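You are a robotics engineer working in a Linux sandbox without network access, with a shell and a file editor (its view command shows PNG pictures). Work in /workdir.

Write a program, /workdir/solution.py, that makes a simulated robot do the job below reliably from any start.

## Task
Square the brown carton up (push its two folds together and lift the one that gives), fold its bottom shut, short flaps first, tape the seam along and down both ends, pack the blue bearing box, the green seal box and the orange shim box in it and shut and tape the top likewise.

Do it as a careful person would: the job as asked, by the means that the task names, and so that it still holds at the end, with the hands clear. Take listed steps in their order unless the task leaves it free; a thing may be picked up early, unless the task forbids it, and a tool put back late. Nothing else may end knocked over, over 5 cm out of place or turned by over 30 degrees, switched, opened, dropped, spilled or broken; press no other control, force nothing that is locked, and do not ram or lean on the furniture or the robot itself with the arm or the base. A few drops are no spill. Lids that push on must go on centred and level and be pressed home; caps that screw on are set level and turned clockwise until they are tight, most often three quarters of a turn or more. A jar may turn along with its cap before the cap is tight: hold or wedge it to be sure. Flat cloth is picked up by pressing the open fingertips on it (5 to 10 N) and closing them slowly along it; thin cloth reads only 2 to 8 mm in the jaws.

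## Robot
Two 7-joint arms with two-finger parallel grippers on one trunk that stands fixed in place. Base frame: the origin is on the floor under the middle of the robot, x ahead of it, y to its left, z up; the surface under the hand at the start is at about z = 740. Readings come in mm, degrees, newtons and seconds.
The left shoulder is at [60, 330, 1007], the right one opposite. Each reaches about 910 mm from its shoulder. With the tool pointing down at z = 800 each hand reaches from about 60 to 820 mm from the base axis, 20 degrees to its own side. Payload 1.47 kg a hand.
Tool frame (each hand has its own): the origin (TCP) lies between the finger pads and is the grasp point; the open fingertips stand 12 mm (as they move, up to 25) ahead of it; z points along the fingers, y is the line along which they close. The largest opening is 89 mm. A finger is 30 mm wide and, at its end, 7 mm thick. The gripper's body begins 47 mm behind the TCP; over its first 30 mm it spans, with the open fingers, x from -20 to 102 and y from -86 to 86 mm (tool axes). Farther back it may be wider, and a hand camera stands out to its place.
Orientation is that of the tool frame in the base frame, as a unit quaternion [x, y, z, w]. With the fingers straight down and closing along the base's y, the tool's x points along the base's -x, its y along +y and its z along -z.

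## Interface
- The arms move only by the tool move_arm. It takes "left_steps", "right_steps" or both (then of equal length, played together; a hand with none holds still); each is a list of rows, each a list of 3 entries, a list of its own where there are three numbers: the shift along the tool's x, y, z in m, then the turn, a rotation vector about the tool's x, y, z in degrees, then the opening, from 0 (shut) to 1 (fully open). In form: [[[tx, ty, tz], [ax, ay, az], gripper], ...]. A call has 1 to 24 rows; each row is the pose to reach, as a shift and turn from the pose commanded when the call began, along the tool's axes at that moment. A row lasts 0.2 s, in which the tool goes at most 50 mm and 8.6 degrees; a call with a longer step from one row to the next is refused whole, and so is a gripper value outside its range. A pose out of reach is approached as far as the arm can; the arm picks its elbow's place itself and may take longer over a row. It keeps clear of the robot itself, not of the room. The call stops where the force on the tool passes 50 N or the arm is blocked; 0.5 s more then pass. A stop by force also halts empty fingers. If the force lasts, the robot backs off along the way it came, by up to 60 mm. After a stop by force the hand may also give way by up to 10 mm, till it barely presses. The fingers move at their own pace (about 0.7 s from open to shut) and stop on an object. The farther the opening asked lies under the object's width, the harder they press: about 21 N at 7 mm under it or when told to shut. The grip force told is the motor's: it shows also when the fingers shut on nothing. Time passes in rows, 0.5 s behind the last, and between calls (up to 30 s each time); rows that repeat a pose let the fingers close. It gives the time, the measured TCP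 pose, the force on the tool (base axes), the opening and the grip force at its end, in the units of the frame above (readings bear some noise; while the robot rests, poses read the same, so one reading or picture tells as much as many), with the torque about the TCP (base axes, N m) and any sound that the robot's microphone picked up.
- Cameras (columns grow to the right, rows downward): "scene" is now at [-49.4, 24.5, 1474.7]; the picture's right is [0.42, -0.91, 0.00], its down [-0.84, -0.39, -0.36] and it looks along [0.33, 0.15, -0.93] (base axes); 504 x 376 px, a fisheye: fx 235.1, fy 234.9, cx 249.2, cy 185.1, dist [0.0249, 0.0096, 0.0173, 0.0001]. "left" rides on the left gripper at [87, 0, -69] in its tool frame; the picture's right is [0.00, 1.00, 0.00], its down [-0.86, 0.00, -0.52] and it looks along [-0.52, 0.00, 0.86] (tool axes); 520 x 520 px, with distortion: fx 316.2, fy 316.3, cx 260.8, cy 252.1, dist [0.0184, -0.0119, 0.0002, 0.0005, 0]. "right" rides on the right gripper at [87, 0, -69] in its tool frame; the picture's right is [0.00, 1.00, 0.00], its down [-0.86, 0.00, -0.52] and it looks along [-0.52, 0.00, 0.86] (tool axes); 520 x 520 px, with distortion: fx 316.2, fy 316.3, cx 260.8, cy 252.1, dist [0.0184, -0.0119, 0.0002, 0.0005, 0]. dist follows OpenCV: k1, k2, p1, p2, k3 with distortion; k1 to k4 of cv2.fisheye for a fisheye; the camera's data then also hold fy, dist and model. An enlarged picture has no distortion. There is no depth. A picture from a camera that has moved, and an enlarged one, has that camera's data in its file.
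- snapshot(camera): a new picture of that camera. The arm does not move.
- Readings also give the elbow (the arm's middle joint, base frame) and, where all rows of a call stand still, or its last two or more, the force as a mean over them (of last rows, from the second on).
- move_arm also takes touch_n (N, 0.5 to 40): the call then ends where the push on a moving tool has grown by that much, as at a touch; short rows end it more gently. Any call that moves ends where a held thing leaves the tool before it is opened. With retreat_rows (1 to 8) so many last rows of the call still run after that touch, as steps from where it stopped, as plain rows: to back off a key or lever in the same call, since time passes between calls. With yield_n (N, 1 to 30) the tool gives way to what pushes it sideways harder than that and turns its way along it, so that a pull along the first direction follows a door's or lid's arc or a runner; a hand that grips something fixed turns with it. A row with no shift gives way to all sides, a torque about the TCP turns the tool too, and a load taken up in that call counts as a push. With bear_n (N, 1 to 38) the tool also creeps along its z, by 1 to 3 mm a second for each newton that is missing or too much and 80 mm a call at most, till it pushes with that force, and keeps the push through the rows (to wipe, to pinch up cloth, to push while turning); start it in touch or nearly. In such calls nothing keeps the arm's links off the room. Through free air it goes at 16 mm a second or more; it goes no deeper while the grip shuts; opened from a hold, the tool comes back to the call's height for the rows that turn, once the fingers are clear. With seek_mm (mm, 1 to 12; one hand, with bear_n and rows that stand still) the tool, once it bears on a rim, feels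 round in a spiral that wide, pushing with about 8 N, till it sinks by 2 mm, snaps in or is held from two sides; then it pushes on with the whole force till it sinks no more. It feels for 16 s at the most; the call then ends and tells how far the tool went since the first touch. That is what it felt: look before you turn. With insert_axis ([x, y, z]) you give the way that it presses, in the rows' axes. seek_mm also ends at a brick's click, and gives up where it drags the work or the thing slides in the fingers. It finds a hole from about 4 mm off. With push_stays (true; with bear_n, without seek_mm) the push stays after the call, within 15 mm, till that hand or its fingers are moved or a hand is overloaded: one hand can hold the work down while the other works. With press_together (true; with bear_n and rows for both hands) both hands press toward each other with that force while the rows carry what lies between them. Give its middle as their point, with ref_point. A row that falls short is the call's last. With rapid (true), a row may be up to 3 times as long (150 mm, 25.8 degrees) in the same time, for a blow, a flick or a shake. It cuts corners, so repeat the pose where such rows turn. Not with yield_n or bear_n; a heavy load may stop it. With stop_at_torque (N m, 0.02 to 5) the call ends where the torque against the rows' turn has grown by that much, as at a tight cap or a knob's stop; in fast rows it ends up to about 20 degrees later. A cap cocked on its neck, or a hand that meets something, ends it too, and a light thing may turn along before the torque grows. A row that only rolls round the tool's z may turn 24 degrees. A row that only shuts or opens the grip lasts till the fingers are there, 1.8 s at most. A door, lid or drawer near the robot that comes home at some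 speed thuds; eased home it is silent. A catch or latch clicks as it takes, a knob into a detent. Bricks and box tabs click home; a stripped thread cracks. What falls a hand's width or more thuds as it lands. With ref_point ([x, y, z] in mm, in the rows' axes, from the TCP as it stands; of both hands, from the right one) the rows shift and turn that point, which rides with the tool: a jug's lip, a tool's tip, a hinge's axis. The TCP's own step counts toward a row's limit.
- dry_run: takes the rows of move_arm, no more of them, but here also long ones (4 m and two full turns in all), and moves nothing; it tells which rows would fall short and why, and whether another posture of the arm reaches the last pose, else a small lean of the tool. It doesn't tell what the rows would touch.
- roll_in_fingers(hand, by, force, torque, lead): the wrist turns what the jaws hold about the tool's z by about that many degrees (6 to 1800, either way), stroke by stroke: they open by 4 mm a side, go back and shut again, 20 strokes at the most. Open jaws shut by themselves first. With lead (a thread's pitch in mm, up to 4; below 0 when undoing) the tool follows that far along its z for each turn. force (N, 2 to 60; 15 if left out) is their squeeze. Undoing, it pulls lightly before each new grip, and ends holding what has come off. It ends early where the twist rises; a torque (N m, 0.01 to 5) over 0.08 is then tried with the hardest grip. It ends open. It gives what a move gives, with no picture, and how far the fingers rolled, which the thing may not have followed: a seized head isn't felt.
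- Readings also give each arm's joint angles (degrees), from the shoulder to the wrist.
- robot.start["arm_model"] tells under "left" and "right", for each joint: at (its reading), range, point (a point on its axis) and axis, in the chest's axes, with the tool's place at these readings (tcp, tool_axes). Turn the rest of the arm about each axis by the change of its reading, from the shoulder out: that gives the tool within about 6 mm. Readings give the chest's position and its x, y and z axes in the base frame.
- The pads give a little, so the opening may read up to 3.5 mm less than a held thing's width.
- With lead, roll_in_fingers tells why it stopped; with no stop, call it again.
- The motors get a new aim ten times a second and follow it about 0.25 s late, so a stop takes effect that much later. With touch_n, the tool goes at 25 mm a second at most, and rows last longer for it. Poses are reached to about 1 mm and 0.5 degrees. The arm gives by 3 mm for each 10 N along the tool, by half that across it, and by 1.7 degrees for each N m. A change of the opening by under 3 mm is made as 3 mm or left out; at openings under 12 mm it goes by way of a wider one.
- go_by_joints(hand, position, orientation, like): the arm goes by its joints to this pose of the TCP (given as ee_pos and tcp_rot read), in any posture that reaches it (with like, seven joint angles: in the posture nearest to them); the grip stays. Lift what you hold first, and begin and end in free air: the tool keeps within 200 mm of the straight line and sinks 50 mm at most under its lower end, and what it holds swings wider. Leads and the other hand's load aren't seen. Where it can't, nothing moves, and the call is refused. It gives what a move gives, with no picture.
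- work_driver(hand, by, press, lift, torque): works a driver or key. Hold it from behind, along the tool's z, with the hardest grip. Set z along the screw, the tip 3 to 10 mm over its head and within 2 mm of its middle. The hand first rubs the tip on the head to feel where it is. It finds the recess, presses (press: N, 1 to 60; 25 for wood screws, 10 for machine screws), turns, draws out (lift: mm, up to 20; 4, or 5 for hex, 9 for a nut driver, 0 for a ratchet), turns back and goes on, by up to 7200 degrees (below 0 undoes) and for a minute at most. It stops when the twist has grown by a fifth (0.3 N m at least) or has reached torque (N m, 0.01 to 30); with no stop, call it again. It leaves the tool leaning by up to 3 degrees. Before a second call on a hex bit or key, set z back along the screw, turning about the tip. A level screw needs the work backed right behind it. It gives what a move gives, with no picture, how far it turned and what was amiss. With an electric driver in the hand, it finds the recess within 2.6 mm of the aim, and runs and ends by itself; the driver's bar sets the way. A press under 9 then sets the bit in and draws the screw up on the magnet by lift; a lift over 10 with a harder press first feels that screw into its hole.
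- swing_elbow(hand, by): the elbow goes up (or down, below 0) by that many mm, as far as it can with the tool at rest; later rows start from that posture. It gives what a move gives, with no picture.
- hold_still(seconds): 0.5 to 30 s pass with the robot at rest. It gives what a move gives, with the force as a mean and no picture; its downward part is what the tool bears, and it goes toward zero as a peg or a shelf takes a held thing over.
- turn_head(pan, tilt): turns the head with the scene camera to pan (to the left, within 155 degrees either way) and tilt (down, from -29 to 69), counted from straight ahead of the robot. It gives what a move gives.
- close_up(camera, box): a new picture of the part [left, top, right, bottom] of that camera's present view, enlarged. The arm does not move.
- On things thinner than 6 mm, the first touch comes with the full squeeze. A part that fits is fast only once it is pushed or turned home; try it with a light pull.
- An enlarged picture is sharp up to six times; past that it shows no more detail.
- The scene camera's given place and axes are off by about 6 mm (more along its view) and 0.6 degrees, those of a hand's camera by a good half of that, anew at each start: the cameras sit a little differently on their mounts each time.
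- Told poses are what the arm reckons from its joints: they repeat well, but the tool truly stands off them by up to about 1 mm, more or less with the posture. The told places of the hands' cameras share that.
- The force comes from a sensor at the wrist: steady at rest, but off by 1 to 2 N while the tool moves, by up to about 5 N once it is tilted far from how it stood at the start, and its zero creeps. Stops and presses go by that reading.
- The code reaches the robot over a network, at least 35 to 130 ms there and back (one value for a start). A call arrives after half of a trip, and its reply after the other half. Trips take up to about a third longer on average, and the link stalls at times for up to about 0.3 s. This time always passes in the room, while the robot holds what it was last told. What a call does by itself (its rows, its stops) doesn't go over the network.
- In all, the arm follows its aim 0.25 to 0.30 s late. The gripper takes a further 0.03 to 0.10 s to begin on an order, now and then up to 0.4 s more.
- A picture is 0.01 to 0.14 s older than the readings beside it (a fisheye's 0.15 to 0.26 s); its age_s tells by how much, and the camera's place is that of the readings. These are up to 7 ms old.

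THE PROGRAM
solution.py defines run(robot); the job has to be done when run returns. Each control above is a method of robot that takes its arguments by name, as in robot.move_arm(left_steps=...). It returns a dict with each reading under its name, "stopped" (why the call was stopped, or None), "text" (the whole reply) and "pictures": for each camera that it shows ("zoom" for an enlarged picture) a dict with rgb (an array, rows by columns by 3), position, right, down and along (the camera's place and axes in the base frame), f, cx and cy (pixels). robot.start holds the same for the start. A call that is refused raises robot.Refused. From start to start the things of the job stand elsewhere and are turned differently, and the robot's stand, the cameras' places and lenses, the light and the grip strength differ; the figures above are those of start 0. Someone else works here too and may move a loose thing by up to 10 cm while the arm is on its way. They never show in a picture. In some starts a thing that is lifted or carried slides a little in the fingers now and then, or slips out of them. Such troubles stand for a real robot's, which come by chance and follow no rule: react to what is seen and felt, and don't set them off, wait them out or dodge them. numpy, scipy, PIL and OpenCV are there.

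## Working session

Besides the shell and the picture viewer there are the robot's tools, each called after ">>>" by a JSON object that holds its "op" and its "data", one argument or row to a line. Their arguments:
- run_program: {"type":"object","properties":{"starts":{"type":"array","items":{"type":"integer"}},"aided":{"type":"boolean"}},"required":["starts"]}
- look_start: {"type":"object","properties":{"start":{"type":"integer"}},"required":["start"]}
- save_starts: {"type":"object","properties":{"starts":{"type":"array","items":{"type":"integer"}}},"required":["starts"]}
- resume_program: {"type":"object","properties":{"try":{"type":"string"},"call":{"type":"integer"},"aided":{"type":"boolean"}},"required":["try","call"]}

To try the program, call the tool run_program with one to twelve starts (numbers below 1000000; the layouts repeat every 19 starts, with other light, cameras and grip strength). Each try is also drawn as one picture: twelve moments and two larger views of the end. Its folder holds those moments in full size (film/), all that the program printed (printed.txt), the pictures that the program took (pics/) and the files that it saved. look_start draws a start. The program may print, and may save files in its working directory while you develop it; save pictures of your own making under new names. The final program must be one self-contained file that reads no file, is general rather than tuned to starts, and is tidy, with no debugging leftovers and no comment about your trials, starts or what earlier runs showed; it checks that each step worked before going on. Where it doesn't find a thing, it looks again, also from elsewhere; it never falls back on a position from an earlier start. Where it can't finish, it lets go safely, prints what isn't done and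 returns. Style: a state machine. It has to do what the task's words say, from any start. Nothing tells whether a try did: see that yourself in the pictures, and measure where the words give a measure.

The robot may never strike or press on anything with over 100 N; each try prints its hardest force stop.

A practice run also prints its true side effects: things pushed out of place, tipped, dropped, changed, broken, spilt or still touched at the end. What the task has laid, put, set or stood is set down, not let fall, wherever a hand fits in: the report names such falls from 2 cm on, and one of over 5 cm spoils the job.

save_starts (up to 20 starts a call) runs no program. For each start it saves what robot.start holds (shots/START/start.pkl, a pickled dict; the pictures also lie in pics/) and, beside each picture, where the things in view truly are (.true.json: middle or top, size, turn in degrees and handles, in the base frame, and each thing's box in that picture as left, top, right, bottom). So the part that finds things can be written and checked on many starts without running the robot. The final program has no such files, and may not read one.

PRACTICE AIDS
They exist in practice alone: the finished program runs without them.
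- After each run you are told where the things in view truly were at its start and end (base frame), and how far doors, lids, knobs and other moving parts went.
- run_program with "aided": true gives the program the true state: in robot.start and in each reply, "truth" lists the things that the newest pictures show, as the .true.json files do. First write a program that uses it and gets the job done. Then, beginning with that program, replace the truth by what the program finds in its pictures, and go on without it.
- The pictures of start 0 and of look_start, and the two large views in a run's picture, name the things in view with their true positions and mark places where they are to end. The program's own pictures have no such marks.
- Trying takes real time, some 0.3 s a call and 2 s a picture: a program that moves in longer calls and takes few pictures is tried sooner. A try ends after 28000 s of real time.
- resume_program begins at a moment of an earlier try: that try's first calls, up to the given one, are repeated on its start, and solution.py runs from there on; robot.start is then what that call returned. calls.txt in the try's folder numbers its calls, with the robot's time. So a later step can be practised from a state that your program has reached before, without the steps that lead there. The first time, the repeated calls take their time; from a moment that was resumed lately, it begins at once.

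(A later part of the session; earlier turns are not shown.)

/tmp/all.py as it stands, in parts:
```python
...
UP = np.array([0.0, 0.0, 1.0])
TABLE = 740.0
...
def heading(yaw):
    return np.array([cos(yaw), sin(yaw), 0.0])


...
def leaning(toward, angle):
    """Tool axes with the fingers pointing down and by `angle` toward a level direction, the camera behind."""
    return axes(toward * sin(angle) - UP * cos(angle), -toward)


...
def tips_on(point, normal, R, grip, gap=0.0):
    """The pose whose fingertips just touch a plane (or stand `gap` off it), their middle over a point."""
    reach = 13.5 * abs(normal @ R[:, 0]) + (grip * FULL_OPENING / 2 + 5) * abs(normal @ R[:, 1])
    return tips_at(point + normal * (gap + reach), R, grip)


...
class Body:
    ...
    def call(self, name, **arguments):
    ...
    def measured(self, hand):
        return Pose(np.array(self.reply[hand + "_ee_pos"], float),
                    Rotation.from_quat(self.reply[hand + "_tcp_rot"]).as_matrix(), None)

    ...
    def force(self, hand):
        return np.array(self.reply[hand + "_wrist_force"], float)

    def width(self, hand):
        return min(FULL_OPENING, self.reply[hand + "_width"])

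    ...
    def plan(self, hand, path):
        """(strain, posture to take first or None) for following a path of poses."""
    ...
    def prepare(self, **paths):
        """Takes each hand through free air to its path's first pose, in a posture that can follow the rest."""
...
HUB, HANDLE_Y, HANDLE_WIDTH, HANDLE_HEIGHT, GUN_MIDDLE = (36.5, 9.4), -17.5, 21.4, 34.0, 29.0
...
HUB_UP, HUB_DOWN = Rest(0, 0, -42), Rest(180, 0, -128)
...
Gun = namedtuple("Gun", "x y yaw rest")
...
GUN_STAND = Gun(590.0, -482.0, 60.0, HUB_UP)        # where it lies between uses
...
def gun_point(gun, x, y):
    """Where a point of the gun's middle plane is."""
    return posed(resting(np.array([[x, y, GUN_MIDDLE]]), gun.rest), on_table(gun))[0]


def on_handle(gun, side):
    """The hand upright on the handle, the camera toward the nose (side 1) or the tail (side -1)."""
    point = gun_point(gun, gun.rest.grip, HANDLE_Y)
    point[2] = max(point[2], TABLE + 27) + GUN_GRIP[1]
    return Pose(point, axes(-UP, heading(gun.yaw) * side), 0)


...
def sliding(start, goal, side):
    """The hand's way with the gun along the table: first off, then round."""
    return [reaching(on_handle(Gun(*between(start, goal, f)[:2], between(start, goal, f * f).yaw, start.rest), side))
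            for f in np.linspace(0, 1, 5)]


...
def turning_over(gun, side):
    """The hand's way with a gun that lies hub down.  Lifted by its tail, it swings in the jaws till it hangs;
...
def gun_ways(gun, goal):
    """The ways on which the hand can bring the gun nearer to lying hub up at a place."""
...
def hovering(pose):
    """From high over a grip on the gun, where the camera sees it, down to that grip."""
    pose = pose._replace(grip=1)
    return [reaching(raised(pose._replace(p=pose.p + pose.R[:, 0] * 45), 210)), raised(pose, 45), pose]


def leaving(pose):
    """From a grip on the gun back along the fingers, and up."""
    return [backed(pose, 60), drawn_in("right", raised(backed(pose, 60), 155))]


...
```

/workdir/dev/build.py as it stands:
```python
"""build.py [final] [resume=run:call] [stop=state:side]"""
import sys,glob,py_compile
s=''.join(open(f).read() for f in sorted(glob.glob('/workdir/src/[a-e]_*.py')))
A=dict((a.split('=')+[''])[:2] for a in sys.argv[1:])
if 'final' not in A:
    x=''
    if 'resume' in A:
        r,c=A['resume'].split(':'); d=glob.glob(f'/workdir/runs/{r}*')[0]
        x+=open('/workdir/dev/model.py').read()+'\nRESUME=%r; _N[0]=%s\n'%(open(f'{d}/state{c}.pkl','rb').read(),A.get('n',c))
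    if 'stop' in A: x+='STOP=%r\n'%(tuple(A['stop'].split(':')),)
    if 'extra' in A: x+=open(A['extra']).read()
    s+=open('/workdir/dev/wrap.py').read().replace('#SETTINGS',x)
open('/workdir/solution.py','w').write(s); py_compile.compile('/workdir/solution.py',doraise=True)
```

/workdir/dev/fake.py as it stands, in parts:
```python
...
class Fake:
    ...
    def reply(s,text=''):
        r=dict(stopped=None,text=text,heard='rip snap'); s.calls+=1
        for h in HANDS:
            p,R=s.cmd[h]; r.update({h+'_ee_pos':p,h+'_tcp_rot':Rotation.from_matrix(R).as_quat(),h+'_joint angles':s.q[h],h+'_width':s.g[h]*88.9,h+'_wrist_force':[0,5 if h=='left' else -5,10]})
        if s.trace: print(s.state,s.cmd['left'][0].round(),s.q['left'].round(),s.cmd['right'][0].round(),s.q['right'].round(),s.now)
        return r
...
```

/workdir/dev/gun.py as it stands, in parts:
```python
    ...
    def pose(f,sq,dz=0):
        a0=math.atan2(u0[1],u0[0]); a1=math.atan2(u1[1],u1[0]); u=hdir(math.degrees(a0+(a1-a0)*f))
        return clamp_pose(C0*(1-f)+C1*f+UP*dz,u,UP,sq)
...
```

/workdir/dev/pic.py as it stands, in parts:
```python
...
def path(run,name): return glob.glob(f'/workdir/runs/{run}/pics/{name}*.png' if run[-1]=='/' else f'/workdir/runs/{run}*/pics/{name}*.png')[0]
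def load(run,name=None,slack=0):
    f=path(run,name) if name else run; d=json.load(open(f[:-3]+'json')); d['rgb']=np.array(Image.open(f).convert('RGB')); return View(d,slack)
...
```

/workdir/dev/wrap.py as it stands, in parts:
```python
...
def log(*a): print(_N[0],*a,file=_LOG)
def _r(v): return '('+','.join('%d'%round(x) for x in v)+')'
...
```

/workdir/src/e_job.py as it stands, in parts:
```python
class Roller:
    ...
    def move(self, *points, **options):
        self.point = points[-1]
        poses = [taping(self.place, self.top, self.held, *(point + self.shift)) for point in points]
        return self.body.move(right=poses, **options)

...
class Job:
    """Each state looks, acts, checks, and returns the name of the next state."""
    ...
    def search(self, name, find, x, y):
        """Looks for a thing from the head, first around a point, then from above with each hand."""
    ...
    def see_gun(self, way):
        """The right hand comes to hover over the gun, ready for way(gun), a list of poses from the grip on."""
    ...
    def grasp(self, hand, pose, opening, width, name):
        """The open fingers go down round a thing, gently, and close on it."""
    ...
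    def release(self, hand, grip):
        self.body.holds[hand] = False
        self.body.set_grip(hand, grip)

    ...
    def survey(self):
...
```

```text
truly, at the start (base frame, mm): brown carton middle [603.0, -71.0, 742.0], turned -89.0 degrees; blue bearing box middle [460.0, 271.0, 758.0], turned -137.0 degrees; brown carton inside top [561.0, -72.0, 818.0], turned -89.0 degrees; green seal box middle [624.0, 149.0, 750.0], turned 150.0 degrees; orange shim box middle [592.0, 276.0, 752.0], turned 139.0 degrees; brown carton back bottom flap middle [519.0, -223.0, 751.0], turned to 0.0 degrees (shut 90.0, open 0.0); brown carton front bottom flap middle [516.0, -73.0, 742.0], turned to 0.0 degrees (shut 90.0, open 0.0); brown carton left bottom flap middle [520.0, -38.0, 748.0], turned to 0.0 degrees (shut 90.0, open 0.0); brown carton back wall middle [605.0, -221.0, 751.0], turned to 178.0 degrees (shut 90.0, open 0.0); brown carton left wall middle [602.0, -36.0, 748.0], turned to 2.0 degrees (shut 90.0, open 0.0); brown carton back top flap middle [691.0, -220.0, 751.0], turned to 0.0 degrees (shut 90.0, open 0.0); brown carton front top flap middle [689.0, -70.0, 742.0], turned to 0.0 degrees (shut 90.0, open 0.0); brown carton left top flap middle [685.0, -35.0, 748.0], turned to 0.0 degrees (shut 90.0, open 0.0); red tape gun middle [624.0, -440.0, 769.0], turned 30.0 degrees
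truly, at the end (base frame, mm): brown carton middle [421.0, -65.0, 864.0], turned -59.0 degrees; blue bearing box middle [460.0, 271.0, 758.0], turned -137.0 degrees; brown carton inside top [487.0, -26.0, 906.0], turned -59.0 degrees; green seal box middle [521.0, 360.0, 750.0], turned 0.0 degrees; orange shim box middle [592.0, 276.0, 752.0], turned 139.0 degrees; brown carton left bottom flap middle [449.0, 36.0, 908.0], turned to 90.6 degrees (shut 90.0, open 0.0); brown carton right bottom flap middle [525.0, -90.0, 908.0], turned to 90.4 degrees (shut 90.0, open 0.0); brown carton left wall middle [430.0, 69.0, 864.0], turned to 89.1 degrees (shut 90.0, open 0.0); brown carton right wall middle [545.0, -123.0, 864.0], turned to 89.1 degrees (shut 90.0, open 0.0); brown carton front bottom flap middle [447.0, -49.0, 935.0], turned to 53.3 degrees (shut 90.0, open 0.0); brown carton back bottom flap middle [527.0, -4.0, 935.0], turned to 53.2 degrees (shut 90.0, open 0.0); brown carton left top flap middle [430.0, 69.0, 782.0], turned to -0.0 degrees (shut 90.0, open 0.0); brown carton right top flap middle [544.0, -122.0, 782.0], turned to 0.5 degrees (shut 90.0, open 0.0); brown carton back wall middle [554.0, 12.0, 864.0], turned to 90.9 degrees (shut 90.0, open 0.0); brown carton back top flap middle [553.0, 12.0, 778.0], turned to 1.1 degrees (shut 90.0, open 0.0); brown carton front top flap middle [421.0, -65.0, 778.0], turned to 0.8 degrees (shut 90.0, open 0.0)
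truly, parts that move: brown carton back bottom flap turns from 90 (shut) to 0 (open) degrees: 0 at the start, 0 to 90.3 on the way, 53.2 at the end; brown carton front bottom flap turns from 90 (shut) to 0 (open) degrees: 0 at the start, 0 to 90.4 on the way, 53.3 at the end; brown carton left bottom flap turns from 90 (shut) to 0 (open) degrees: 0 at the start, 0 to 149.8 on the way, 90.6 at the end; brown carton back wall turns from 90 (shut) to 0 (open) degrees: 178 at the start, 45.4 to 178 on the way, 90.9 at the end; brown carton left wall turns from 90 (shut) to 0 (open) degrees: 2 at the start, 2 to 134.6 on the way, 89.1 at the end; brown carton back top flap turns from 90 (shut) to 0 (open) degrees: 0 at the start, 0 to 1.3 on the way, 1.1 at the end; brown carton front top flap turns from 90 (shut) to 0 (open) degrees: 0 at the start, 0 to 1.1 on the way, 0.8 at the end; brown carton left top flap turns from 90 (shut) to 0 (open) degrees: 0 at the start, 0 to 0 on the way, -0 at the end

start 17: the program ran to its end; ended at 1108 s after 555 calls; force stops 0; side effects: none; picture: runs/055_start17/film.png
truly, at the start (base frame, mm): brown carton middle [602.0, -97.0, 742.0], turned -73.0 degrees; blue bearing box middle [409.0, 40.0, 758.0], turned 16.0 degrees; brown carton inside top [562.0, -109.0, 818.0], turned -73.0 degrees; green seal box middle [515.0, 238.0, 750.0], turned -113.0 degrees; orange shim box middle [510.0, 135.0, 752.0], turned -170.0 degrees; brown carton back bottom flap middle [562.0, -266.0, 751.0], turned to 0.0 degrees (shut 90.0, open 0.0); brown carton front bottom flap middle [519.0, -122.0, 742.0], turned to 0.0 degrees (shut 90.0, open 0.0); brown carton back wall middle [645.0, -241.0, 751.0],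 turned to 178.0 degrees (shut 90.0, open 0.0); brown carton left bottom flap middle [513.0, -87.0, 748.0], turned to 0.0 degrees (shut 90.0, open 0.0); brown carton left wall middle [592.0, -64.0, 748.0], turned to 2.0 degrees (shut 90.0, open 0.0); brown carton back top flap middle [728.0, -216.0, 751.0], turned to 0.0 degrees (shut 90.0, open 0.0); red tape gun middle [628.0, -457.0, 769.0], turned 0.0 degrees; brown carton front top flap middle [685.0, -72.0, 742.0], turned to 0.0 degrees (shut 90.0, open 0.0); brown carton left top flap middle [671.0, -40.0, 748.0], turned to 0.0 degrees (shut 90.0, open 0.0)
truly, at the end (base frame, mm): brown carton middle [421.0, -66.0, 864.0], turned -59.0 degrees; blue bearing box middle [590.0, 319.0, 758.0], turned 0.0 degrees; brown carton inside top [487.0, -27.0, 906.0], turned -59.0 degrees; green seal box middle [515.0, 238.0, 750.0], turned -113.0 degrees; orange shim box middle [630.0, 230.0, 752.0], turned -180.0 degrees; brown carton left bottom flap middle [450.0, 36.0, 908.0], turned to 90.6 degrees (shut 90.0, open 0.0); brown carton right bottom flap middle [525.0, -91.0, 908.0], turned to 90.2 degrees (shut 90.0, open 0.0); brown carton left wall middle [431.0, 69.0, 864.0], turned to 89.4 degrees (shut 90.0, open 0.0); brown carton right wall middle [545.0, -124.0, 864.0], turned to 89.4 degrees (shut 90.0, open 0.0); brown carton front bottom flap middle [448.0, -51.0, 935.0], turned to 53.3 degrees (shut 90.0, open 0.0); brown carton back bottom flap middle [528.0, -5.0, 935.0], turned to 53.3 degrees (shut 90.0, open 0.0); brown carton left top flap middle [431.0, 69.0, 782.0], turned to -0.0 degrees (shut 90.0, open 0.0); brown carton right top flap middle [545.0, -124.0, 782.0], turned to 0.1 degrees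 (shut 90.0, open 0.0); brown carton back wall middle [554.0, 11.0, 864.0], turned to 90.6 degrees (shut 90.0, open 0.0); brown carton back top flap middle [554.0, 11.0, 778.0], turned to 0.9 degrees (shut 90.0, open 0.0); brown carton front top flap middle [422.0, -66.0, 778.0], turned to 0.7 degrees (shut 90.0, open 0.0)
truly, parts that move: brown carton back bottom flap turns from 90 (shut) to 0 (open) degrees: 0 at the start, 0 to 90.3 on the way, 53.3 at the end; brown carton front bottom flap turns from 90 (shut) to 0 (open) degrees: 0 at the start, 0 to 90.4 on the way, 53.3 at the end; brown carton back wall turns from 90 (shut) to 0 (open) degrees: 178 at the start, 45 to 178 on the way, 90.6 at the end; brown carton left bottom flap turns from 90 (shut) to 0 (open) degrees: 0 at the start, 0 to 150 on the way, 90.6 at the end; brown carton left wall turns from 90 (shut) to 0 (open) degrees: 2 at the start, 2 to 135 on the way, 89.4 at the end; brown carton back top flap turns from 90 (shut) to 0 (open) degrees: 0 at the start, 0 to 1.9 on the way, 0.9 at the end; brown carton front top flap turns from 90 (shut) to 0 (open) degrees: 0 at the start, 0 to 1 on the way, 0.7 at the end; brown carton left top flap turns from 90 (shut) to 0 (open) degrees: 0 at the start, 0 to 0 on the way, -0 at the end
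clear: the fingers did not close on the orange box
clear: what the left hand held has slipped out
```

```bash
cd /workdir; for d in runs/055_*; do echo -n "$d: "; grep RESULT $d/log.txt | awk '{printf "%s/%s ",$4,$5}'; echo; done; f=runs/055_start0/log.txt; n=$(grep -n INJECT $f | tail -1 | cut -d: -f1); tail -n +$n $f | grep -v "mo l" | cut -c1-130 | head -40
```

```text
runs/055_start0: None/128 None/102 None/133 None/135 None/215 park_gun/793 
runs/055_start1: None/277 None/137 None/119 None/129 None/123 None/135 
runs/055_start10: None/134 None/132 None/97 None/93 None/134 None/124 
runs/055_start12: None/135 None/137 None/130 None/88 park_gun/804 
runs/055_start15: None/206 None/140 None/134 None/134 None/125 None/138 
runs/055_start17: None/120 None/188 None/125 None/126 None/134 None/136 
runs/055_start3: None/91 None/129 None/200 None/183 None/123 None/135 
runs/055_start4: None/181 None/378 None/141 None/162 None/125 None/128 
runs/055_start6: None/127 None/123 None/93 None/125 None/131 None/182 
runs/055_start9: park_gun/772 
474 INJECT lift_gun (621,-265,1098)
475     mo r(621,-264,1098) F(1,-2,0) w89 q(-1,14,-17,127,-62,-64,67)   thud
476     mo r(589,-287,1103) F(1,-2,0) w89 q(-3,9,-19,132,-66,-66,68)   
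477     mo r(588,-287,1103) F(1,-2,0) w0 q(-3,9,-19,132,-66,-66,68)   
479 STATE park_gun bottom 1018.2
480     go l(440,250,1120) F(0,0,-1) w49 q(10,-17,1,109,0,88,12)   
481     go r(430,-400,1150) F(1,-2,0) w0 q(-9,-18,-2,105,0,93,-10)   
483   find red tape (740,-288,121) (0, 0, -42) (737,-287,769,121,0)
484     go r(637,-370,1027) F(1,-1,0) w89 q(-12,10,-2,100,32,61,98)   
485     mo r(637,-371,1026) F(1,-1,0) w23 q(-12,10,-1,101,33,61,97)   
486     mo r(706,-272,885) F(1,-1,0) w23 q(-7,29,7,98,33,40,101)   
487     mo r(706,-272,826) F(1,-1,0) w23 q(-7,35,9,99,36,34,96)  stopped in row 15 (right hand): the force on the tool changed by 
488     mo r(631,-379,822) F(1,-2,0) w23 q(-20,25,8,114,43,36,79)   
489     mo r(630,-379,1025) F(1,-2,0) w23 q(-18,9,4,102,31,61,97)   
490     go r(430,-400,1150) F(1,-1,1) w23 q(-10,-17,0,105,0,93,-11)   
491     mo r(430,-400,1150) F(1,-2,1) w88 q(-10,-17,0,104,0,93,-10)   
492   find red tape (740,-289,121) (0, 0, -42) (737,-288,769,121,0)
493     go r(638,-371,1026) F(1,-2,0) w88 q(-14,10,0,101,32,61,98)   
494     mo r(636,-371,1027) F(1,-1,0) w22 q(-14,10,0,101,32,61,98)   
495     mo r(706,-273,886) F(1,-1,0) w22 q(-8,29,8,98,33,40,100)   
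496     mo r(706,-274,826) F(1,-1,0) w22 q(-8,35,10,100,36,34,96)  stopped in row 15 (right hand): the force on the tool changed b
497     mo r(631,-378,823) F(1,-1,0) w22 q(-20,25,9,114,42,36,80)   
498     mo r(631,-377,1026) F(1,-1,0) w22 q(-19,9,5,102,31,61,98)   
499     go r(430,-400,1150) F(1,-2,1) w22 q(-10,-18,0,105,0,93,-10)   
500     mo r(430,-400,1151) F(2,-1,1) w89 q(-10,-18,0,104,0,93,-10)   
501   find red tape (740,-289,121) (0, 0, -42) (737,-288,769,121,0)
502     go r(637,-370,1027) F(1,-1,0) w89 q(-13,10,0,101,32,61,98)   
503     mo r(637,-371,1026) F(1,-1,0) w22 q(-13,10,0,101,32,61,98)   
504     mo r(706,-272,886) F(1,-1,0) w22 q(-8,29,8,98,33,40,101)   
505     mo r(706,-272,825) F(1,-1,0) w22 q(-8,35,10,100,36,34,96)  stopped in row 15 (right hand): the force on the tool changed b
506     mo r(631,-378,822) F(1,-1,0) w22 q(-20,26,9,114,42,36,79)   
507     mo r(631,-378,1026) F(1,-1,0) w22 q(-19,10,5,102,31,61,98)   
508     go r(430,-400,1150) F(1,-2,1) w22 q(-10,-18,0,105,0,93,-11)   
509     mo r(431,-400,1150) F(1,-2,1) w89 q(-10,-17,0,104,0,93,-10)   
510   find red tape (740,-290,120) (0, 0, -42) (737,-289,769,120,0)
511     go r(637,-371,1026) F(1,-1,0) w89 q(-14,10,0,101,32,61,98)   
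512     mo r(638,-371,1026) F(1,-2,0) w22 q(-13,10,0,101,32,61,97)   
513     mo r(706,-273,886) F(1,-1,0) w22 q(-8,29,8,99,33,40,101)   
514     mo r(706,-274,826) F(1,-2,0) w22 q(-8,35,10,100,36,33,96)  stopped in row 15 (right hand): the force on the tool changed b
515     mo r(630,-379,823) F(1,-2,0) w22 q(-21,25,9,114,42,37,80)   
```

```bash
cd /workdir; for s in 1 3 4 15 17 6; do echo == $s; grep -E "INJECT|TROUBLE|find red|limit at 50" runs/055_start$s/log.txt | awk '/find red/{r=$6 $7; t=$NF; if(t!=last && t !~ /^\(5(8[5-9]|9[0-5]),-4(79|8[0-6]),769,(59|60|61),0/) printf "%s%s ", t, ($5" "$6!="(0, 0,")?"["$6$7"]":""; last=t; next} /INJECT/{printf "\n%s INJ%s ",$1,$4; next} /TROUBLE/{printf "T%s:%s_%s ",$1,$4,$6}' | cut -c1-520; echo; done
```

```text
== 1
(583,-304,769,20,0)[(0,0,] 
111 INJ(642,-323,1096) T114:the_hand (702,-323,769,143,0)[(0,0,] (698,-326,769,147,0)[(0,0,] (694,-332,769,148,0)[(0,0,] (693,-335,769,149,0)[(0,0,] T153:tape_does (691,-339,769,150,0)[(0,0,] (686,-343,769,153,0)[(0,0,] (685,-344,769,154,0)[(0,0,] (682,-349,769,155,0)[(0,0,] 
229 INJ(620,-264,1098) (533,-456,767,138,176)[(180,0,] (563,-481,769,60,0)[(0,0,] 
291 INJ(626,-411,1039) T294:the_hand (723,-303,769,91,0)[(0,0,] (692,-348,769,105,0)[(0,0,] 
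349 INJ(629,-397,1048) T352:the_hand (605,-304,789,90,90)[(-90,20.5,] (589,-427,769,120,0)[(0,0,] 
412 INJ(597,-491,903) T415:the_hand (575,-560,789,71,90)[(-90,20.5,] (573,-544,769,-23,0)[(0,0,] 
475 INJ(646,-309,1105) T478:the_hand (571,-446,767,93,176)[(180,0,] (561,-483,769,60,0)[(0,0,] 

== 3
(512,-388,769,34,0)[(0,0,] 
114 INJ(630,-382,1058) T117:the_hand (635,-318,769,47,0)[(0,0,] 
163 INJ(638,-352,1077) T166:the_hand (645,-409,789,110,90)[(-90,20.5,] (568,-415,769,137,0)[(0,0,] 
230 INJ(633,-285,989) (689,-436,767,139,176)[(180,0,] (688,-436,767,140,176)[(180,0,] (596,-505,767,149,176)[(180,0,] (561,-481,769,61,0)[(0,0,] 
317 INJ(633,-284,988) (661,-511,767,147,176)[(180,0,] (432,-706,767,-120,176)[(180,0,] (565,-476,769,60,0)[(0,0,] 
396 INJ(623,-425,1029) T399:the_hand (630,-325,789,86,90)[(-90,20.5,] (588,-532,769,-4,0)[(0,0,] 
458 INJ(626,-411,1039) T461:the_hand (577,-267,767,65,176)[(180,0,] (566,-476,769,61,0)[(0,0,] 

== 4
(542,-341,769,6,0)[(0,0,] 
113 INJ(641,-339,1086) T116:the_hand (746,-354,769,98,0)[(0,0,] T129:fingers_not (749,-355,769,98,0)[(0,0,] T138:fingers_not (752,-355,769,98,0)[(0,0,] T147:fingers_not (756,-353,769,99,0)[(0,0,] T156:fingers_not (714,-405,769,99,0)[(0,0,] 
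212 INJ(627,-270,1059) (601,-393,767,144,176)[(180,0,] T228:the_hand (680,-498,774,173,171)[(180,0,] (661,-552,767,-180,176)[(180,0,] (662,-552,767,-180,176)[(180,0,] (668,-554,767,180,176)[(180,0,] T263:tape_does (670,-555,767,180,176)[(180,0,] (675,-556,767,180,176)[(180,0,] (610,-504,767,-179,176)[(180,0,] (431,-712,767,-120,176)[(180,0,] (562,-482,769,61,0)[(0,0,] 
357 INJ(622,-266,1097) (508,-364,767,105,176)[(180,0,] (562,-480,769,61,0)[(0,0,] 
426 INJ(623,-274,1061) (464,-348,767,104,176)[(180,0,] T444:the_hand (556,-337,789,-117,90)[(-90,20.5,] (506,-452,769,-150,0)[(0,0,] 
499 INJ(623,-425,1029) T502:the_hand (639,-318,789,75,90)[(0,0,] (579,-540,769,-17,0)[(0,0,] 
563 INJ(646,-323,1096) T566:the_hand (616,-426,789,97,90)[(-90,20.5,] (586,-420,769,122,0)[(0,0,] 

== 15
(446,-420,769,8,0)[(0,0,] 
128 INJ(630,-309,1105) T131:the_hand (619,-542,767,159,176)[(180,0,] (429,-708,767,-120,175)[(180,0,] T160:the_hand (657,-651,789,-29,90)[(-90,20.5,] (533,-537,769,-59,0)[(0,0,] 
218 INJ(627,-367,1067) T221:the_hand (542,-340,767,91,176)[(180,0,] (565,-473,769,60,0)[(0,0,] 
288 INJ(615,-285,1033) (601,-351,789,107,90)[(-90,20.5,] (571,-416,769,134,0)[(0,0,] 
351 INJ(632,-323,1096) T354:the_hand (582,-452,789,91,90)[(-90,20.5,] (590,-423,769,117,0)[(0,0,] 
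415 INJ(597,-491,903) T418:the_hand (572,-564,789,68,90)[(-90,20.5,] (570,-535,769,-21,0)[(0,0,] 
478 INJ(623,-411,1039) T481:the_hand (553,-281,767,73,176)[(180,0,] T497:in_20 (564,-477,769,61,0)[(0,0,] 

== 17
(628,-457,769,0,0)[(0,0,] T31:fingers_not T58:the_hand 
164 INJ(629,-397,1048) T167:the_hand (701,-276,769,108,0)[(0,0,] (647,-385,769,108,0)[(0,0,] 
222 INJ(647,-322,1096) T225:the_hand (717,-497,789,114,90)[(-90,20.5,] (711,-490,767,111,176)[(180,0,] (628,-484,767,148,176)[(180,0,] (561,-482,769,60,0)[(0,0,] 
303 INJ(626,-411,1039) T306:the_hand (619,-333,789,61,90)[(0,0,] (564,-542,769,-31,0)[(0,0,] 
366 INJ(597,-491,903) T369:the_hand (578,-561,789,74,90)[(0,0,] (576,-539,769,-18,0)[(0,0,] 
436 INJ(628,-280,1025) (694,-333,789,143,90)[(-90,20.5,] (561,-415,769,142,0)[(0,0,] 
504 INJ(630,-278,1024) (632,-381,789,104,90)[(-90,20.5,] (574,-419,769,134,0)[(0,0,] 

== 6
(624,-440,769,30,0)[(0,0,] 
126 INJ(620,-440,1020) T129:the_hand (640,-377,789,73,90)[(0,0,] (574,-536,769,-17,0)[(0,0,] 
188 INJ(612,-457,981) T191:the_hand (657,-326,827,75,90)[(-90,-51,] (539,-593,769,22,0)[(0,0,] 
249 INJ(635,-368,1067) T252:the_hand (631,-304,769,64,0)[(0,0,] 
298 INJ(623,-425,1029) T301:the_hand (621,-314,789,49,90)[(0,0,] (584,-538,769,-13,0)[(0,0,] 
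360 INJ(626,-411,1039) T363:the_hand (624,-287,789,85,90)[(0,0,] (588,-533,769,-6,0)[(0,0,] 
428 INJ(629,-279,1024) (659,-502,767,145,176)[(180,0,] (430,-706,767,-121,175)[(0,0,] (565,-475,769,61,0)[(0,0,] 
```

```bash
cd /workdir; show(){ awk -v a=$2 -v b=$3 '$1>=a && $1<=b' runs/055_start$1/log.txt | grep -v "mo l\|go l" | cut -c1-125; echo; }; show 6 437 449; show 1 238 250; show 15 489 499;  show 4 124 130; show 4 221 229
```

```text
437   find red tape (658,-500,144) (180, 0, -128) (659,-502,767,145,176)
438     mo r(785,-612,1013) F(0,0,-1) w89 q(-35,36,17,81,-20,20,26)   
439   find red tape (657,-499,144) (180, 0, -128) (659,-502,767,145,176)
440     mo r(783,-613,1015) F(0,0,-1) w89 q(-35,35,16,82,-21,20,28)   
441     mo r(751,-589,825) F(0,0,-1) w58 q(-31,48,14,80,-18,29,26)   
442     mo r(752,-588,780) F(0,0,-1) w58 q(-31,53,14,80,-22,25,28)   
443     mo r(752,-588,780) F(0,0,0) w22 q(-31,53,14,80,-22,25,28)   
444     mo r(648,-458,1032) F(0,0,-5) w22 q(-34,29,31,72,-14,83,-22)   
445     mo r(634,-389,1008) F(0,0,2) w22 q(-76,24,63,107,33,53,-96)   
446     mo r(515,-600,780) F(-2,3,14) w22 q(-57,30,28,114,-21,41,-76)   
447     mo r(516,-600,780) F(0,0,-1) w71 q(-57,30,28,113,-20,42,-76)   
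448     mo r(511,-599,987) F(0,0,-1) w71 q(-61,12,33,102,-6,69,-86)   
448 STATE park_gun bottom 921.1
449     mo r(511,-599,999) F(0,0,-1) w71 q(-61,11,33,100,-6,71,-86)   

238   find red tape (536,-454,138) (180, 0, -128) (533,-456,767,138,176)
239     mo r(651,-583,984) F(1,0,0) w89 q(-18,33,-8,69,5,75,17)   
240   find red tape (536,-454,137) (180, 0, -128) (533,-456,767,138,176)
241     mo r(618,-554,818) F(0,0,0) w58 q(-16,35,-8,94,5,52,17)   
242     mo r(618,-554,773) F(1,0,0) w58 q(-16,39,-7,95,6,46,17)   
243     mo r(618,-554,773) F(1,-1,0) w22 q(-16,39,-7,95,6,46,17)   
244     mo r(628,-460,1034) F(0,0,-4) w22 q(-14,22,1,78,0,80,-26)   
245     mo r(644,-376,1028) F(-1,0,20) w23 q(-35,13,16,105,54,62,-107)   
246     mo r(513,-601,780) F(0,0,11) w22 q(-27,26,-4,115,4,38,-94)   
247     mo r(513,-602,780) F(0,0,0) w71 q(-27,26,-4,115,3,39,-94)   
248     mo r(511,-600,989) F(1,0,1) w71 q(-26,10,-5,101,0,69,-91)   
248 STATE park_gun bottom 568.1
249     mo r(511,-600,1000) F(1,0,0) w71 q(-26,10,-5,100,0,71,-91)   
250     mo r(429,-399,1150) F(0,0,0) w89 q(-19,-18,7,105,2,93,-13)   

489   find red tape (557,-283,71) (180, 0, -128) (553,-281,767,73,176)
490     mo r(485,-440,983) F(1,0,0) w89 q(-15,-6,0,121,0,65,94)   
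491     mo r(499,-399,818) F(1,1,0) w58 q(-12,9,3,133,-1,38,101)   
492     mo r(499,-399,773) F(1,0,0) w58 q(-11,15,2,134,-1,30,101)   
493     mo r(499,-399,774) F(0,1,0) w22 q(-11,15,2,134,-1,30,101)   
494     mo r(533,-394,1033) F(0,0,-4) w22 q(-9,-1,1,107,0,74,58)   
495     mo r(624,-385,1034) F(0,0,-4) w22 q(-12,18,8,83,-2,79,-48)   
496     mo r(614,-422,998) F(0,0,2) w22 q(-39,14,14,107,52,67,-111)   
497     mo r(514,-600,786) F(1,1,2) w22 q(-31,26,0,115,3,39,-94)  stopped in row 20 (right hand): the force on the tool passe
497 TROUBLE stopped in row 20 (right hand): the force on the tool passed its limit at 50 N (the readings are from after the s
498     mo r(514,-600,786) F(1,0,0) w45 q(-31,26,0,115,3,39,-94)   
499     mo r(512,-603,1001) F(1,0,0) w45 q(-31,10,-1,99,2,71,-93)   
499 STATE park_gun bottom 1057.5

124   find red tape (745,-354,98) (0, 0, -42) (746,-354,769,98,0)
125     mo r(763,-349,986) F(-1,0,0) w89 q(-8,31,9,79,-8,49,-95)   
126     mo r(767,-395,824) F(-1,0,0) w58 q(-11,44,8,83,-9,35,-98)   
127     mo r(768,-395,779) F(-1,0,0) w58 q(-11,49,7,83,-10,30,-97)   
128     mo r(768,-395,784) F(-2,0,6) w27 q(-11,49,7,82,-10,32,-97)   
129     mo r(768,-396,785) F(-1,0,0) w39 q(-11,49,8,82,-10,33,-98)   
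129 TROUBLE the fingers did not close on the tape gun
130     mo r(755,-393,816) F(-1,0,-1) w39 q(-12,43,8,87,-10,33,-97)   

221   find red tape (602,-385,144) (180, 0, -128) (601,-393,767,144,176)
222     mo r(731,-500,988) F(-1,0,0) w89 q(-12,31,-3,78,3,54,20)   
223   find red tape (605,-391,143) (180, 0, -128) (601,-393,767,144,176)
224     mo r(732,-510,988) F(-1,0,0) w89 q(-12,32,-4,76,3,54,21)   
225     mo r(696,-484,818) F(0,0,0) w58 q(-11,45,-4,76,3,59,23)   
226     mo r(695,-484,773) F(0,0,0) w58 q(-11,49,-4,77,3,54,23)   
227     mo r(695,-484,773) F(-1,0,0) w22 q(-11,49,-4,77,3,54,23)   
228     mo r(676,-466,1033) F(0,0,0) w0 q(-11,34,-2,59,1,87,11)  stopped in row 17 (right hand): the held thing left the tool
228 TROUBLE what the right hand held has slipped out
228 STATE park_gun bottom 481.8
229     mo r(430,-400,1150) F(0,0,0) w89 q(-10,-17,-1,104,0,93,-11)   
```

```bash
cd /workdir; cat > dev/x_flip.py <<'E'
def _tr(job):
    job.body.call('snapshot',camera='scene'); job.body.call('snapshot',camera='right'); t=_T['red tape gun']; return _r([*t['centre'],t['yaw'],t['tilt']])
def _flip(job,start,side,note):
    b=job.body; path=turning_over(start,side)
    b.prepare(right=hovering(path[0])+path); job.grasp('right',path[0],0.65,25,'gun')
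    for i,p in enumerate(path[1:]):
        b.move(right=[p],step=20,turn=6,dwell=2); m=np.array(b.reply['right_moment'])
        log('FLIP',note,i,_r(b.measured('right').p),'F',_r(b.force('right')),'M',m.round(2),'w%.1f'%b.width('right'),_tr(job) if i in(0,4,5,6) else '')
    job.release('right',0.8); b.move(right=leaving(b.pose['right'])); job.gun_lost=True; log('FLIPEND',note,_tr(job))
def _slide(job,goal):
    b=job.body
    def way(g):
        ws=[sliding(g,goal._replace(rest=g.rest),s) for s in(1,-1)]
        return min(ws,key=lambda w:b.plan('right',hovering(w[0])+w)[0])
    g=job.see_gun(way); p=way(g); b.prepare(right=hovering(p[0])+p); job.grasp('right',p[0],0.65,25,'gun'); b.move(right=p[1:],step=20,turn=6,dwell=1)
    job.release('right',0.8); b.move(right=leaving(b.pose['right'])); job.gun=goal._replace(rest=g.rest)
Job.gun_cramped=lambda s:False
def finish(spy,state):
    job=spy.job; b=job.body; spy.survey()
    for depth,lean,grip in((3,30,.25),(7,30,.25),(11,30,.25),(7,10,.25),(7,45,.25),(7,30,.7)):
        _slide(job,Gun(660,-440,100,HUB_UP)); g=job.see_gun(lambda g:[on_handle(g,-1)])
        pt=gun_point(g,*HUB)*(1,1,0); aw=heading(10)
        P=lambda up,d=0:tips_on(pt+UP*(TABLE+58+up)-aw*d,UP,leaning(aw,lean),grip)
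        b.prepare(right=[P(150),P(0),P(0,100)]); b.move(right=[P(20)]); t0=_T['red tape gun']['centre']
        b.move(right=[P(-12)],step=5,touch=5); up=b.pose['right'].p[2]-P(0).p[2]
        b.move(right=[P(up-depth)],step=3,dwell=2); f0=b.force('right')
        b.move(right=[P(up-depth,20)],step=5,dwell=1); f1=b.force('right')
        b.move(right=[P(up-depth,80)],step=10); b.move(right=[P(150,80)])
        log('DRAG',depth,lean,grip,'up%.1f'%up,_r(f0),_r(f1),_r(t0),_tr(job)); job.gun_lost=True
    _slide(job,GUN_STAND)
    g=job.see_gun(lambda g:turning_over(g._replace(rest=HUB_UP._replace(grip=-128)),-1)); _flip(job,g._replace(rest=HUB_UP._replace(grip=-128)),-1,'updown')
    for k in range(2):
        job.gun=job.search('gun',find_gun,560,-480); job.gun_lost=False
        if job.gun.rest!=HUB_DOWN: break
        if k==0: _slide(job,Gun(650,-490,140,HUB_DOWN))
        w=lambda g:min(gun_ways(g,GUN_STAND),key=lambda w:b.plan('right',hovering(w[0])+w)[0])
        g=job.see_gun(w); _flip(job,g,1 if np.allclose(w(g)[0].R,turning_over(g,1)[0].R) else -1,'far' if k==0 else 'again')
E
python3 dev/build.py extra=dev/x_flip.py; python3 - <<'E'
import json,glob
for i in range(19):
    for f in sorted(glob.glob(f'/workdir/shots/{i}/pics/*.true.json')):
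        d=json.load(open(f)); d=d if isinstance(d,list) else d.get('things',d)
        t=[x for x in d if 'leaflet' in x['name']]
        if t: print(i,t[0]['centre'],t[0].get('size'),t[0]['yaw']); break
E
```

```text
0 [903.0, -39.0, 873.0] [420.0, 193.0, 265.0] -87.0
2 [767.0, -61.0, 873.0] [420.0, 193.0, 265.0] -93.0
14 [822.0, -24.0, 873.0] [420.0, 193.0, 265.0] -75.0
15 [725.0, -113.0, 873.0] [420.0, 193.0, 265.0] -90.0
```

>>> {"op": "run_program", "data": {
  "starts": [6,3],
  "aided": true
}}

```text
start 6: the program crashed; ended at 294 s after 165 calls; force stops 0; side effects: none; picture: runs/056_start6/film.png
truly, at the start (base frame, mm): brown carton middle [603.0, -71.0, 742.0], turned -89.0 degrees; blue bearing box middle [460.0, 271.0, 758.0], turned -137.0 degrees; brown carton inside top [561.0, -72.0, 818.0], turned -89.0 degrees; green seal box middle [624.0, 149.0, 750.0], turned 150.0 degrees; orange shim box middle [592.0, 276.0, 752.0], turned 139.0 degrees; brown carton back bottom flap middle [519.0, -223.0, 751.0], turned to 0.0 degrees (shut 90.0, open 0.0); brown carton front bottom flap middle [516.0, -73.0, 742.0], turned to 0.0 degrees (shut 90.0, open 0.0); brown carton left bottom flap middle [520.0, -38.0, 748.0], turned to 0.0 degrees (shut 90.0, open 0.0); brown carton back wall middle [605.0, -221.0, 751.0], turned to 178.0 degrees (shut 90.0, open 0.0); brown carton left wall middle [602.0, -36.0, 748.0], turned to 2.0 degrees (shut 90.0, open 0.0); brown carton back top flap middle [691.0, -220.0, 751.0], turned to 0.0 degrees (shut 90.0, open 0.0); brown carton front top flap middle [689.0, -70.0, 742.0], turned to 0.0 degrees (shut 90.0, open 0.0); brown carton left top flap middle [685.0, -35.0, 748.0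], turned to 0.0 degrees (shut 90.0, open 0.0); red tape gun middle [624.0, -440.0, 769.0], turned 30.0 degrees
truly, at the end (base frame, mm): brown carton middle [588.0, -42.0, 742.0], turned -115.0 degrees; blue bearing box middle [460.0, 271.0, 758.0], turned -137.0 degrees; brown carton inside top [550.0, -24.0, 818.0], turned -115.0 degrees; green seal box middle [624.0, 149.0, 750.0], turned 150.0 degrees; orange shim box middle [592.0, 276.0, 752.0], turned 139.0 degrees; red tape gun middle [589.0, -482.0, 769.0], turned 60.0 degrees; brown carton back wall middle [524.0, -178.0, 751.0], turned to 178.0 degrees (shut 90.0, open 0.0); brown carton right bottom flap middle [434.0, -174.0, 744.0], turned to 0.0 degrees (shut 90.0, open 0.0); brown carton back top flap middle [602.0, -214.0, 751.0], turned to -0.4 degrees (shut 90.0, open 0.0); brown carton back bottom flap middle [446.0, -141.0, 751.0], turned to 0.0 degrees (shut 90.0, open 0.0); brown carton left bottom flap middle [528.0, 25.0, 748.0], turned to -0.0 degrees (shut 90.0, open 0.0)
truly, parts that move: brown carton back bottom flap turns from 90 (shut) to 0 (open) degrees: 0 at the start, 0 to 0 on the way, 0 at the end; brown carton front bottom flap turns from 90 (shut) to 0 (open) degrees: 0 at the start, 0 to 0.4 on the way, 0.4 at the end; brown carton left bottom flap turns from 90 (shut) to 0 (open) degrees: 0 at the start, 0 to 0 on the way, -0 at the end; brown carton back wall turns from 90 (shut) to 0 (open) degrees: 178 at the start, 178 to 178 on the way, 178 at the end; brown carton left wall turns from 90 (shut) to 0 (open) degrees: 2 at the start, 2 to 2 on the way, 2 at the end; brown carton back top flap turns from 90 (shut) to 0 (open) degrees: 0 at the start, -0.4 to 0 on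 the way, -0.4 at the end; brown carton front top flap turns from 90 (shut) to 0 (open) degrees: 0 at the start, 0 to 0 on the way, 0 at the end; brown carton left top flap turns from 90 (shut) to 0 (open) degrees: 0 at the start, 0 to 0 on the way, 0 at the end
Traceback (most recent call last):
  File "solution.py", line 1882, in run
    finish(_Spy(job),state); log('END',job.body.reply.get('clock'),job.eyes.mounts.keys())
    ~~~~~~^^^^^^^^^^^^^^^^^
  File "solution.py", line 1866, in finish
    g=job.see_gun(lambda g:turning_over(g._replace(rest=HUB_UP._replace(grip=-128)),-1)); _flip(job,g._replace(rest=HUB_UP._replace(grip=-128)),-1,'updown')
  File "solution.py", line 1206, in see_gun
    self.body.prepare(right=hovering(path[0]) + path)
    ~~~~~~~~~~~~~~~~~^^^^^^^^^^^^^^^^^^^^^^^^^^^^^^^^
  File "solution.py", line 387, in prepare
    raise Trouble(f"the {hand} arm has no posture for the way")
<run_path>.Trouble: the right arm has no posture for the way

start 3: the program crashed; ended at 292 s after 168 calls; force stops 0; side effects: none; picture: runs/056_start3/film.png
truly, at the start (base frame, mm): brown carton middle [564.0, 4.0, 742.0], turned -98.0 degrees; blue bearing box middle [443.0, 229.0, 758.0], turned -41.0 degrees; brown carton inside top [523.0, 10.0, 818.0], turned -98.0 degrees; green seal box middle [569.0, 328.0, 750.0], turned -156.0 degrees; orange shim box middle [713.0, 203.0, 752.0], turned -141.0 degrees; brown carton back bottom flap middle [459.0, -133.0, 751.0], turned to 0.0 degrees (shut 90.0, open 0.0); brown carton back wall middle [545.0, -144.0, 751.0], turned to 178.0 degrees (shut 90.0, open 0.0); brown carton front bottom flap middle [479.0, 16.0, 742.0], turned to 0.0 degrees (shut 90.0, open 0.0); brown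 carton left bottom flap middle [487.0, 50.0, 748.0], turned to 0.0 degrees (shut 90.0, open 0.0); brown carton left wall middle [569.0, 39.0, 748.0], turned to 2.0 degrees (shut 90.0, open 0.0); brown carton back top flap middle [630.0, -156.0, 751.0], turned to 0.0 degrees (shut 90.0, open 0.0); brown carton front top flap middle [650.0, -7.0, 742.0], turned to 0.0 degrees (shut 90.0, open 0.0); brown carton left top flap middle [651.0, 28.0, 748.0], turned to 0.0 degrees (shut 90.0, open 0.0); red tape gun middle [512.0, -388.0, 769.0], turned 34.0 degrees
truly, at the end (base frame, mm): brown carton middle [564.0, 4.0, 742.0], turned -98.0 degrees; blue bearing box middle [443.0, 229.0, 758.0], turned -41.0 degrees; brown carton inside top [523.0, 10.0, 818.0], turned -98.0 degrees; green seal box middle [569.0, 328.0, 750.0], turned -156.0 degrees; orange shim box middle [713.0, 203.0, 752.0], turned -141.0 degrees; brown carton left bottom flap middle [487.0, 50.0, 748.0], turned to 0.0 degrees (shut 90.0, open 0.0); red tape gun middle [590.0, -482.0, 769.0], turned 60.0 degrees; brown carton right bottom flap middle [459.0, -168.0, 744.0], turned to -0.0 degrees (shut 90.0, open 0.0); brown carton right wall middle [540.0, -179.0, 744.0], turned to 2.0 degrees (shut 90.0, open 0.0); brown carton left wall middle [569.0, 39.0, 748.0], turned to 2.0 degrees (shut 90.0, open 0.0); brown carton front bottom flap middle [479.0, 16.0, 742.0], turned to 0.0 degrees (shut 90.0, open 0.0); brown carton back bottom flap middle [459.0, -133.0, 751.0], turned to 0.0 degrees (shut 90.0, open 0.0)
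truly, parts that move: brown carton back bottom flap turns from 90 (shut) to 0 (open) degrees: 0 at the start, 0 to 0 on the way, 0 at the end; brown carton back wall turns from 90 (shut) to 0 (open) degrees: 178 at the start, 178 to 178 on the way, 178 at the end; brown carton front bottom flap turns from 90 (shut) to 0 (open) degrees: 0 at the start, 0 to 0 on the way, 0 at the end; brown carton left bottom flap turns from 90 (shut) to 0 (open) degrees: 0 at the start, 0 to 0 on the way, 0 at the end; brown carton left wall turns from 90 (shut) to 0 (open) degrees: 2 at the start, 2 to 2 on the way, 2 at the end; brown carton back top flap turns from 90 (shut) to 0 (open) degrees: 0 at the start, 0 to 0 on the way, 0 at the end; brown carton front top flap turns from 90 (shut) to 0 (open) degrees: 0 at the start, 0 to 0 on the way, 0 at the end; brown carton left top flap turns from 90 (shut) to 0 (open) degrees: 0 at the start, 0 to 0 on the way, 0 at the end
Traceback (most recent call last):
  File "solution.py", line 1882, in run
    finish(_Spy(job),state); log('END',job.body.reply.get('clock'),job.eyes.mounts.keys())
    ~~~~~~^^^^^^^^^^^^^^^^^
  File "solution.py", line 1866, in finish
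    g=job.see_gun(lambda g:turning_over(g._replace(rest=HUB_UP._replace(grip=-128)),-1)); _flip(job,g._replace(rest=HUB_UP._replace(grip=-128)),-1,'updown')
  File "solution.py", line 1206, in see_gun
    self.body.prepare(right=hovering(path[0]) + path)
    ~~~~~~~~~~~~~~~~~^^^^^^^^^^^^^^^^^^^^^^^^^^^^^^^^
  File "solution.py", line 387, in prepare
    raise Trouble(f"the {hand} arm has no posture for the way")
<run_path>.Trouble: the right arm has no posture for the way
```

```bash
cd /workdir; grep -h DRAG runs/056_start*/log.txt
```

```text
34 DRAG 3 30 0.25 up-2.8 (-2,-1,6) (1,0,3) (660,-440,769) (660,-440,769,100,0)
58 DRAG 7 30 0.25 up-2.9 (-2,0,11) (2,0,7) (660,-440,769) (657,-438,769,104,0)
82 DRAG 11 30 0.25 up-2.8 (-6,0,17) (3,0,12) (659,-439,769) (592,-449,769,105,0)
106 DRAG 7 10 0.25 up-1.1 (-4,-1,10) (2,0,7) (661,-438,769) (653,-439,769,101,0)
130 DRAG 7 45 0.25 up-2.5 (-3,-1,12) (2,0,8) (659,-439,769) (621,-439,769,107,0)
154 DRAG 7 30 0.7 up-2.9 (-3,1,11) (3,0,8) (659,-439,769) (616,-439,769,115,0)
34 DRAG 3 30 0.25 up-3.3 (-2,1,5) (0,0,3) (659,-441,769) (659,-442,769,99,0)
57 DRAG 7 30 0.25 up-3.3 (-3,2,11) (2,0,7) (660,-440,769) (606,-456,769,95,0)
80 DRAG 11 30 0.25 up-1.4 (-5,2,12) (3,0,8) (660,-440,769) (607,-449,769,104,0)
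104 DRAG 7 10 0.25 up-1.3 (-3,1,9) (2,1,7) (660,-441,769) (646,-443,769,106,0)
127 DRAG 7 45 0.25 up-2.4 (-3,0,9) (2,0,4) (660,-441,769) (664,-440,769,99,0)
151 DRAG 7 30 0.7 up-3.0 (-4,1,11) (3,0,7) (660,-441,769) (625,-440,769,110,0)
```

```bash
cd /workdir; python3 - <<'E'
s=open('dev/x_flip.py').read()
a=s.index('    for depth,lean'); b=s.index('    for k in range(2)')
s=s[:a]+'''    _slide(job,Gun(560,-450,90,HUB_UP))
    H=lambda g:g._replace(rest=HUB_UP._replace(grip=-128))
    sd=min((1,-1),key=lambda s:b.plan('right',hovering(turning_over(H(job.gun),s)[0])+turning_over(H(job.gun),s))[0])
    g=job.see_gun(lambda g:turning_over(H(g),sd)); _flip(job,H(g),sd,'updown')
'''+s[b:]
s=s.replace("spy.survey()","spy.survey()").replace("def finish(spy,state):","def finish(spy,state):\n  try: _fin(spy)\n  except Trouble as e: print(e)\ndef _fin(spy):")
open('dev/x_flip.py','w').write(s)
E
python3 dev/build.py extra=dev/x_flip.py
```

```text
(no output)
```

>>> {"op": "run_program", "data": {
  "starts": [6],
  "aided": true
}}

```text
start 6: the program ran to its end; ended at 66 s after 44 calls; force stops 0; side effects: none; picture: runs/057_start6/film.png
truly, at the start (base frame, mm): brown carton middle [603.0, -71.0, 742.0], turned -89.0 degrees; blue bearing box middle [460.0, 271.0, 758.0], turned -137.0 degrees; brown carton inside top [561.0, -72.0, 818.0], turned -89.0 degrees; green seal box middle [624.0, 149.0, 750.0], turned 150.0 degrees; orange shim box middle [592.0, 276.0, 752.0], turned 139.0 degrees; brown carton back bottom flap middle [519.0, -223.0, 751.0], turned to 0.0 degrees (shut 90.0, open 0.0); brown carton front bottom flap middle [516.0, -73.0, 742.0], turned to 0.0 degrees (shut 90.0, open 0.0); brown carton left bottom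 flap middle [520.0, -38.0, 748.0], turned to 0.0 degrees (shut 90.0, open 0.0); brown carton back wall middle [605.0, -221.0, 751.0], turned to 178.0 degrees (shut 90.0, open 0.0); brown carton left wall middle [602.0, -36.0, 748.0], turned to 2.0 degrees (shut 90.0, open 0.0); brown carton back top flap middle [691.0, -220.0, 751.0], turned to 0.0 degrees (shut 90.0, open 0.0); brown carton front top flap middle [689.0, -70.0, 742.0], turned to 0.0 degrees (shut 90.0, open 0.0); brown carton left top flap middle [685.0, -35.0, 748.0], turned to 0.0 degrees (shut 90.0, open 0.0); red tape gun middle [624.0, -440.0, 769.0], turned 30.0 degrees
truly, at the end (base frame, mm): brown carton middle [563.0, 5.0, 742.0], turned -79.0 degrees; blue bearing box middle [460.0, 271.0, 758.0], turned -137.0 degrees; brown carton inside top [521.0, -3.0, 818.0], turned -79.0 degrees; green seal box middle [615.0, 172.0, 750.0], turned 151.0 degrees; orange shim box middle [592.0, 276.0, 752.0], turned 139.0 degrees; red tape gun middle [615.0, -468.0, 767.0], turned 64.0 degrees; brown carton left top flap middle [637.0, 56.0, 748.0], turned to 0.0 degrees (shut 90.0, open 0.0); brown carton left wall middle [556.0, 40.0, 748.0], turned to 2.0 degrees (shut 90.0, open 0.0); brown carton front top flap middle [647.0, 22.0, 742.0], turned to 0.0 degrees (shut 90.0, open 0.0); brown carton left bottom flap middle [475.0, 24.0, 748.0], turned to 0.0 degrees (shut 90.0, open 0.0); brown carton front bottom flap middle [478.0, -12.0, 742.0], turned to 0.0 degrees (shut 90.0, open 0.0); brown carton right bottom flap middle [518.0, -192.0, 744.0], turned to 0.0 degrees (shut 90.0, open 0.0); brown carton right wall middle [599.0, -176.0, 744.0], turned to 2.0 degrees (shut 90.0, open 0.0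); brown carton back top flap middle [677.0, -125.0, 751.0], turned to 0.4 degrees (shut 90.0, open 0.0); brown carton back bottom flap middle [507.0, -159.0, 751.0], turned to 0.0 degrees (shut 90.0, open 0.0); brown carton back wall middle [592.0, -142.0, 751.0], turned to 178.0 degrees (shut 90.0, open 0.0)
truly, parts that move: brown carton back bottom flap turns from 90 (shut) to 0 (open) degrees: 0 at the start, 0 to 0 on the way, 0 at the end; brown carton front bottom flap turns from 90 (shut) to 0 (open) degrees: 0 at the start, 0 to 0 on the way, 0 at the end; brown carton left bottom flap turns from 90 (shut) to 0 (open) degrees: 0 at the start, 0 to 0 on the way, 0 at the end; brown carton back wall turns from 90 (shut) to 0 (open) degrees: 178 at the start, 178 to 178 on the way, 178 at the end; brown carton left wall turns from 90 (shut) to 0 (open) degrees: 2 at the start, 2 to 2 on the way, 2 at the end; brown carton back top flap turns from 90 (shut) to 0 (open) degrees: 0 at the start, 0 to 0.4 on the way, 0.4 at the end; brown carton front top flap turns from 90 (shut) to 0 (open) degrees: 0 at the start, 0 to 0 on the way, 0 at the end; brown carton left top flap turns from 90 (shut) to 0 (open) degrees: 0 at the start, 0 to 0 on the way, 0 at the end
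what the right hand held has slipped out
```

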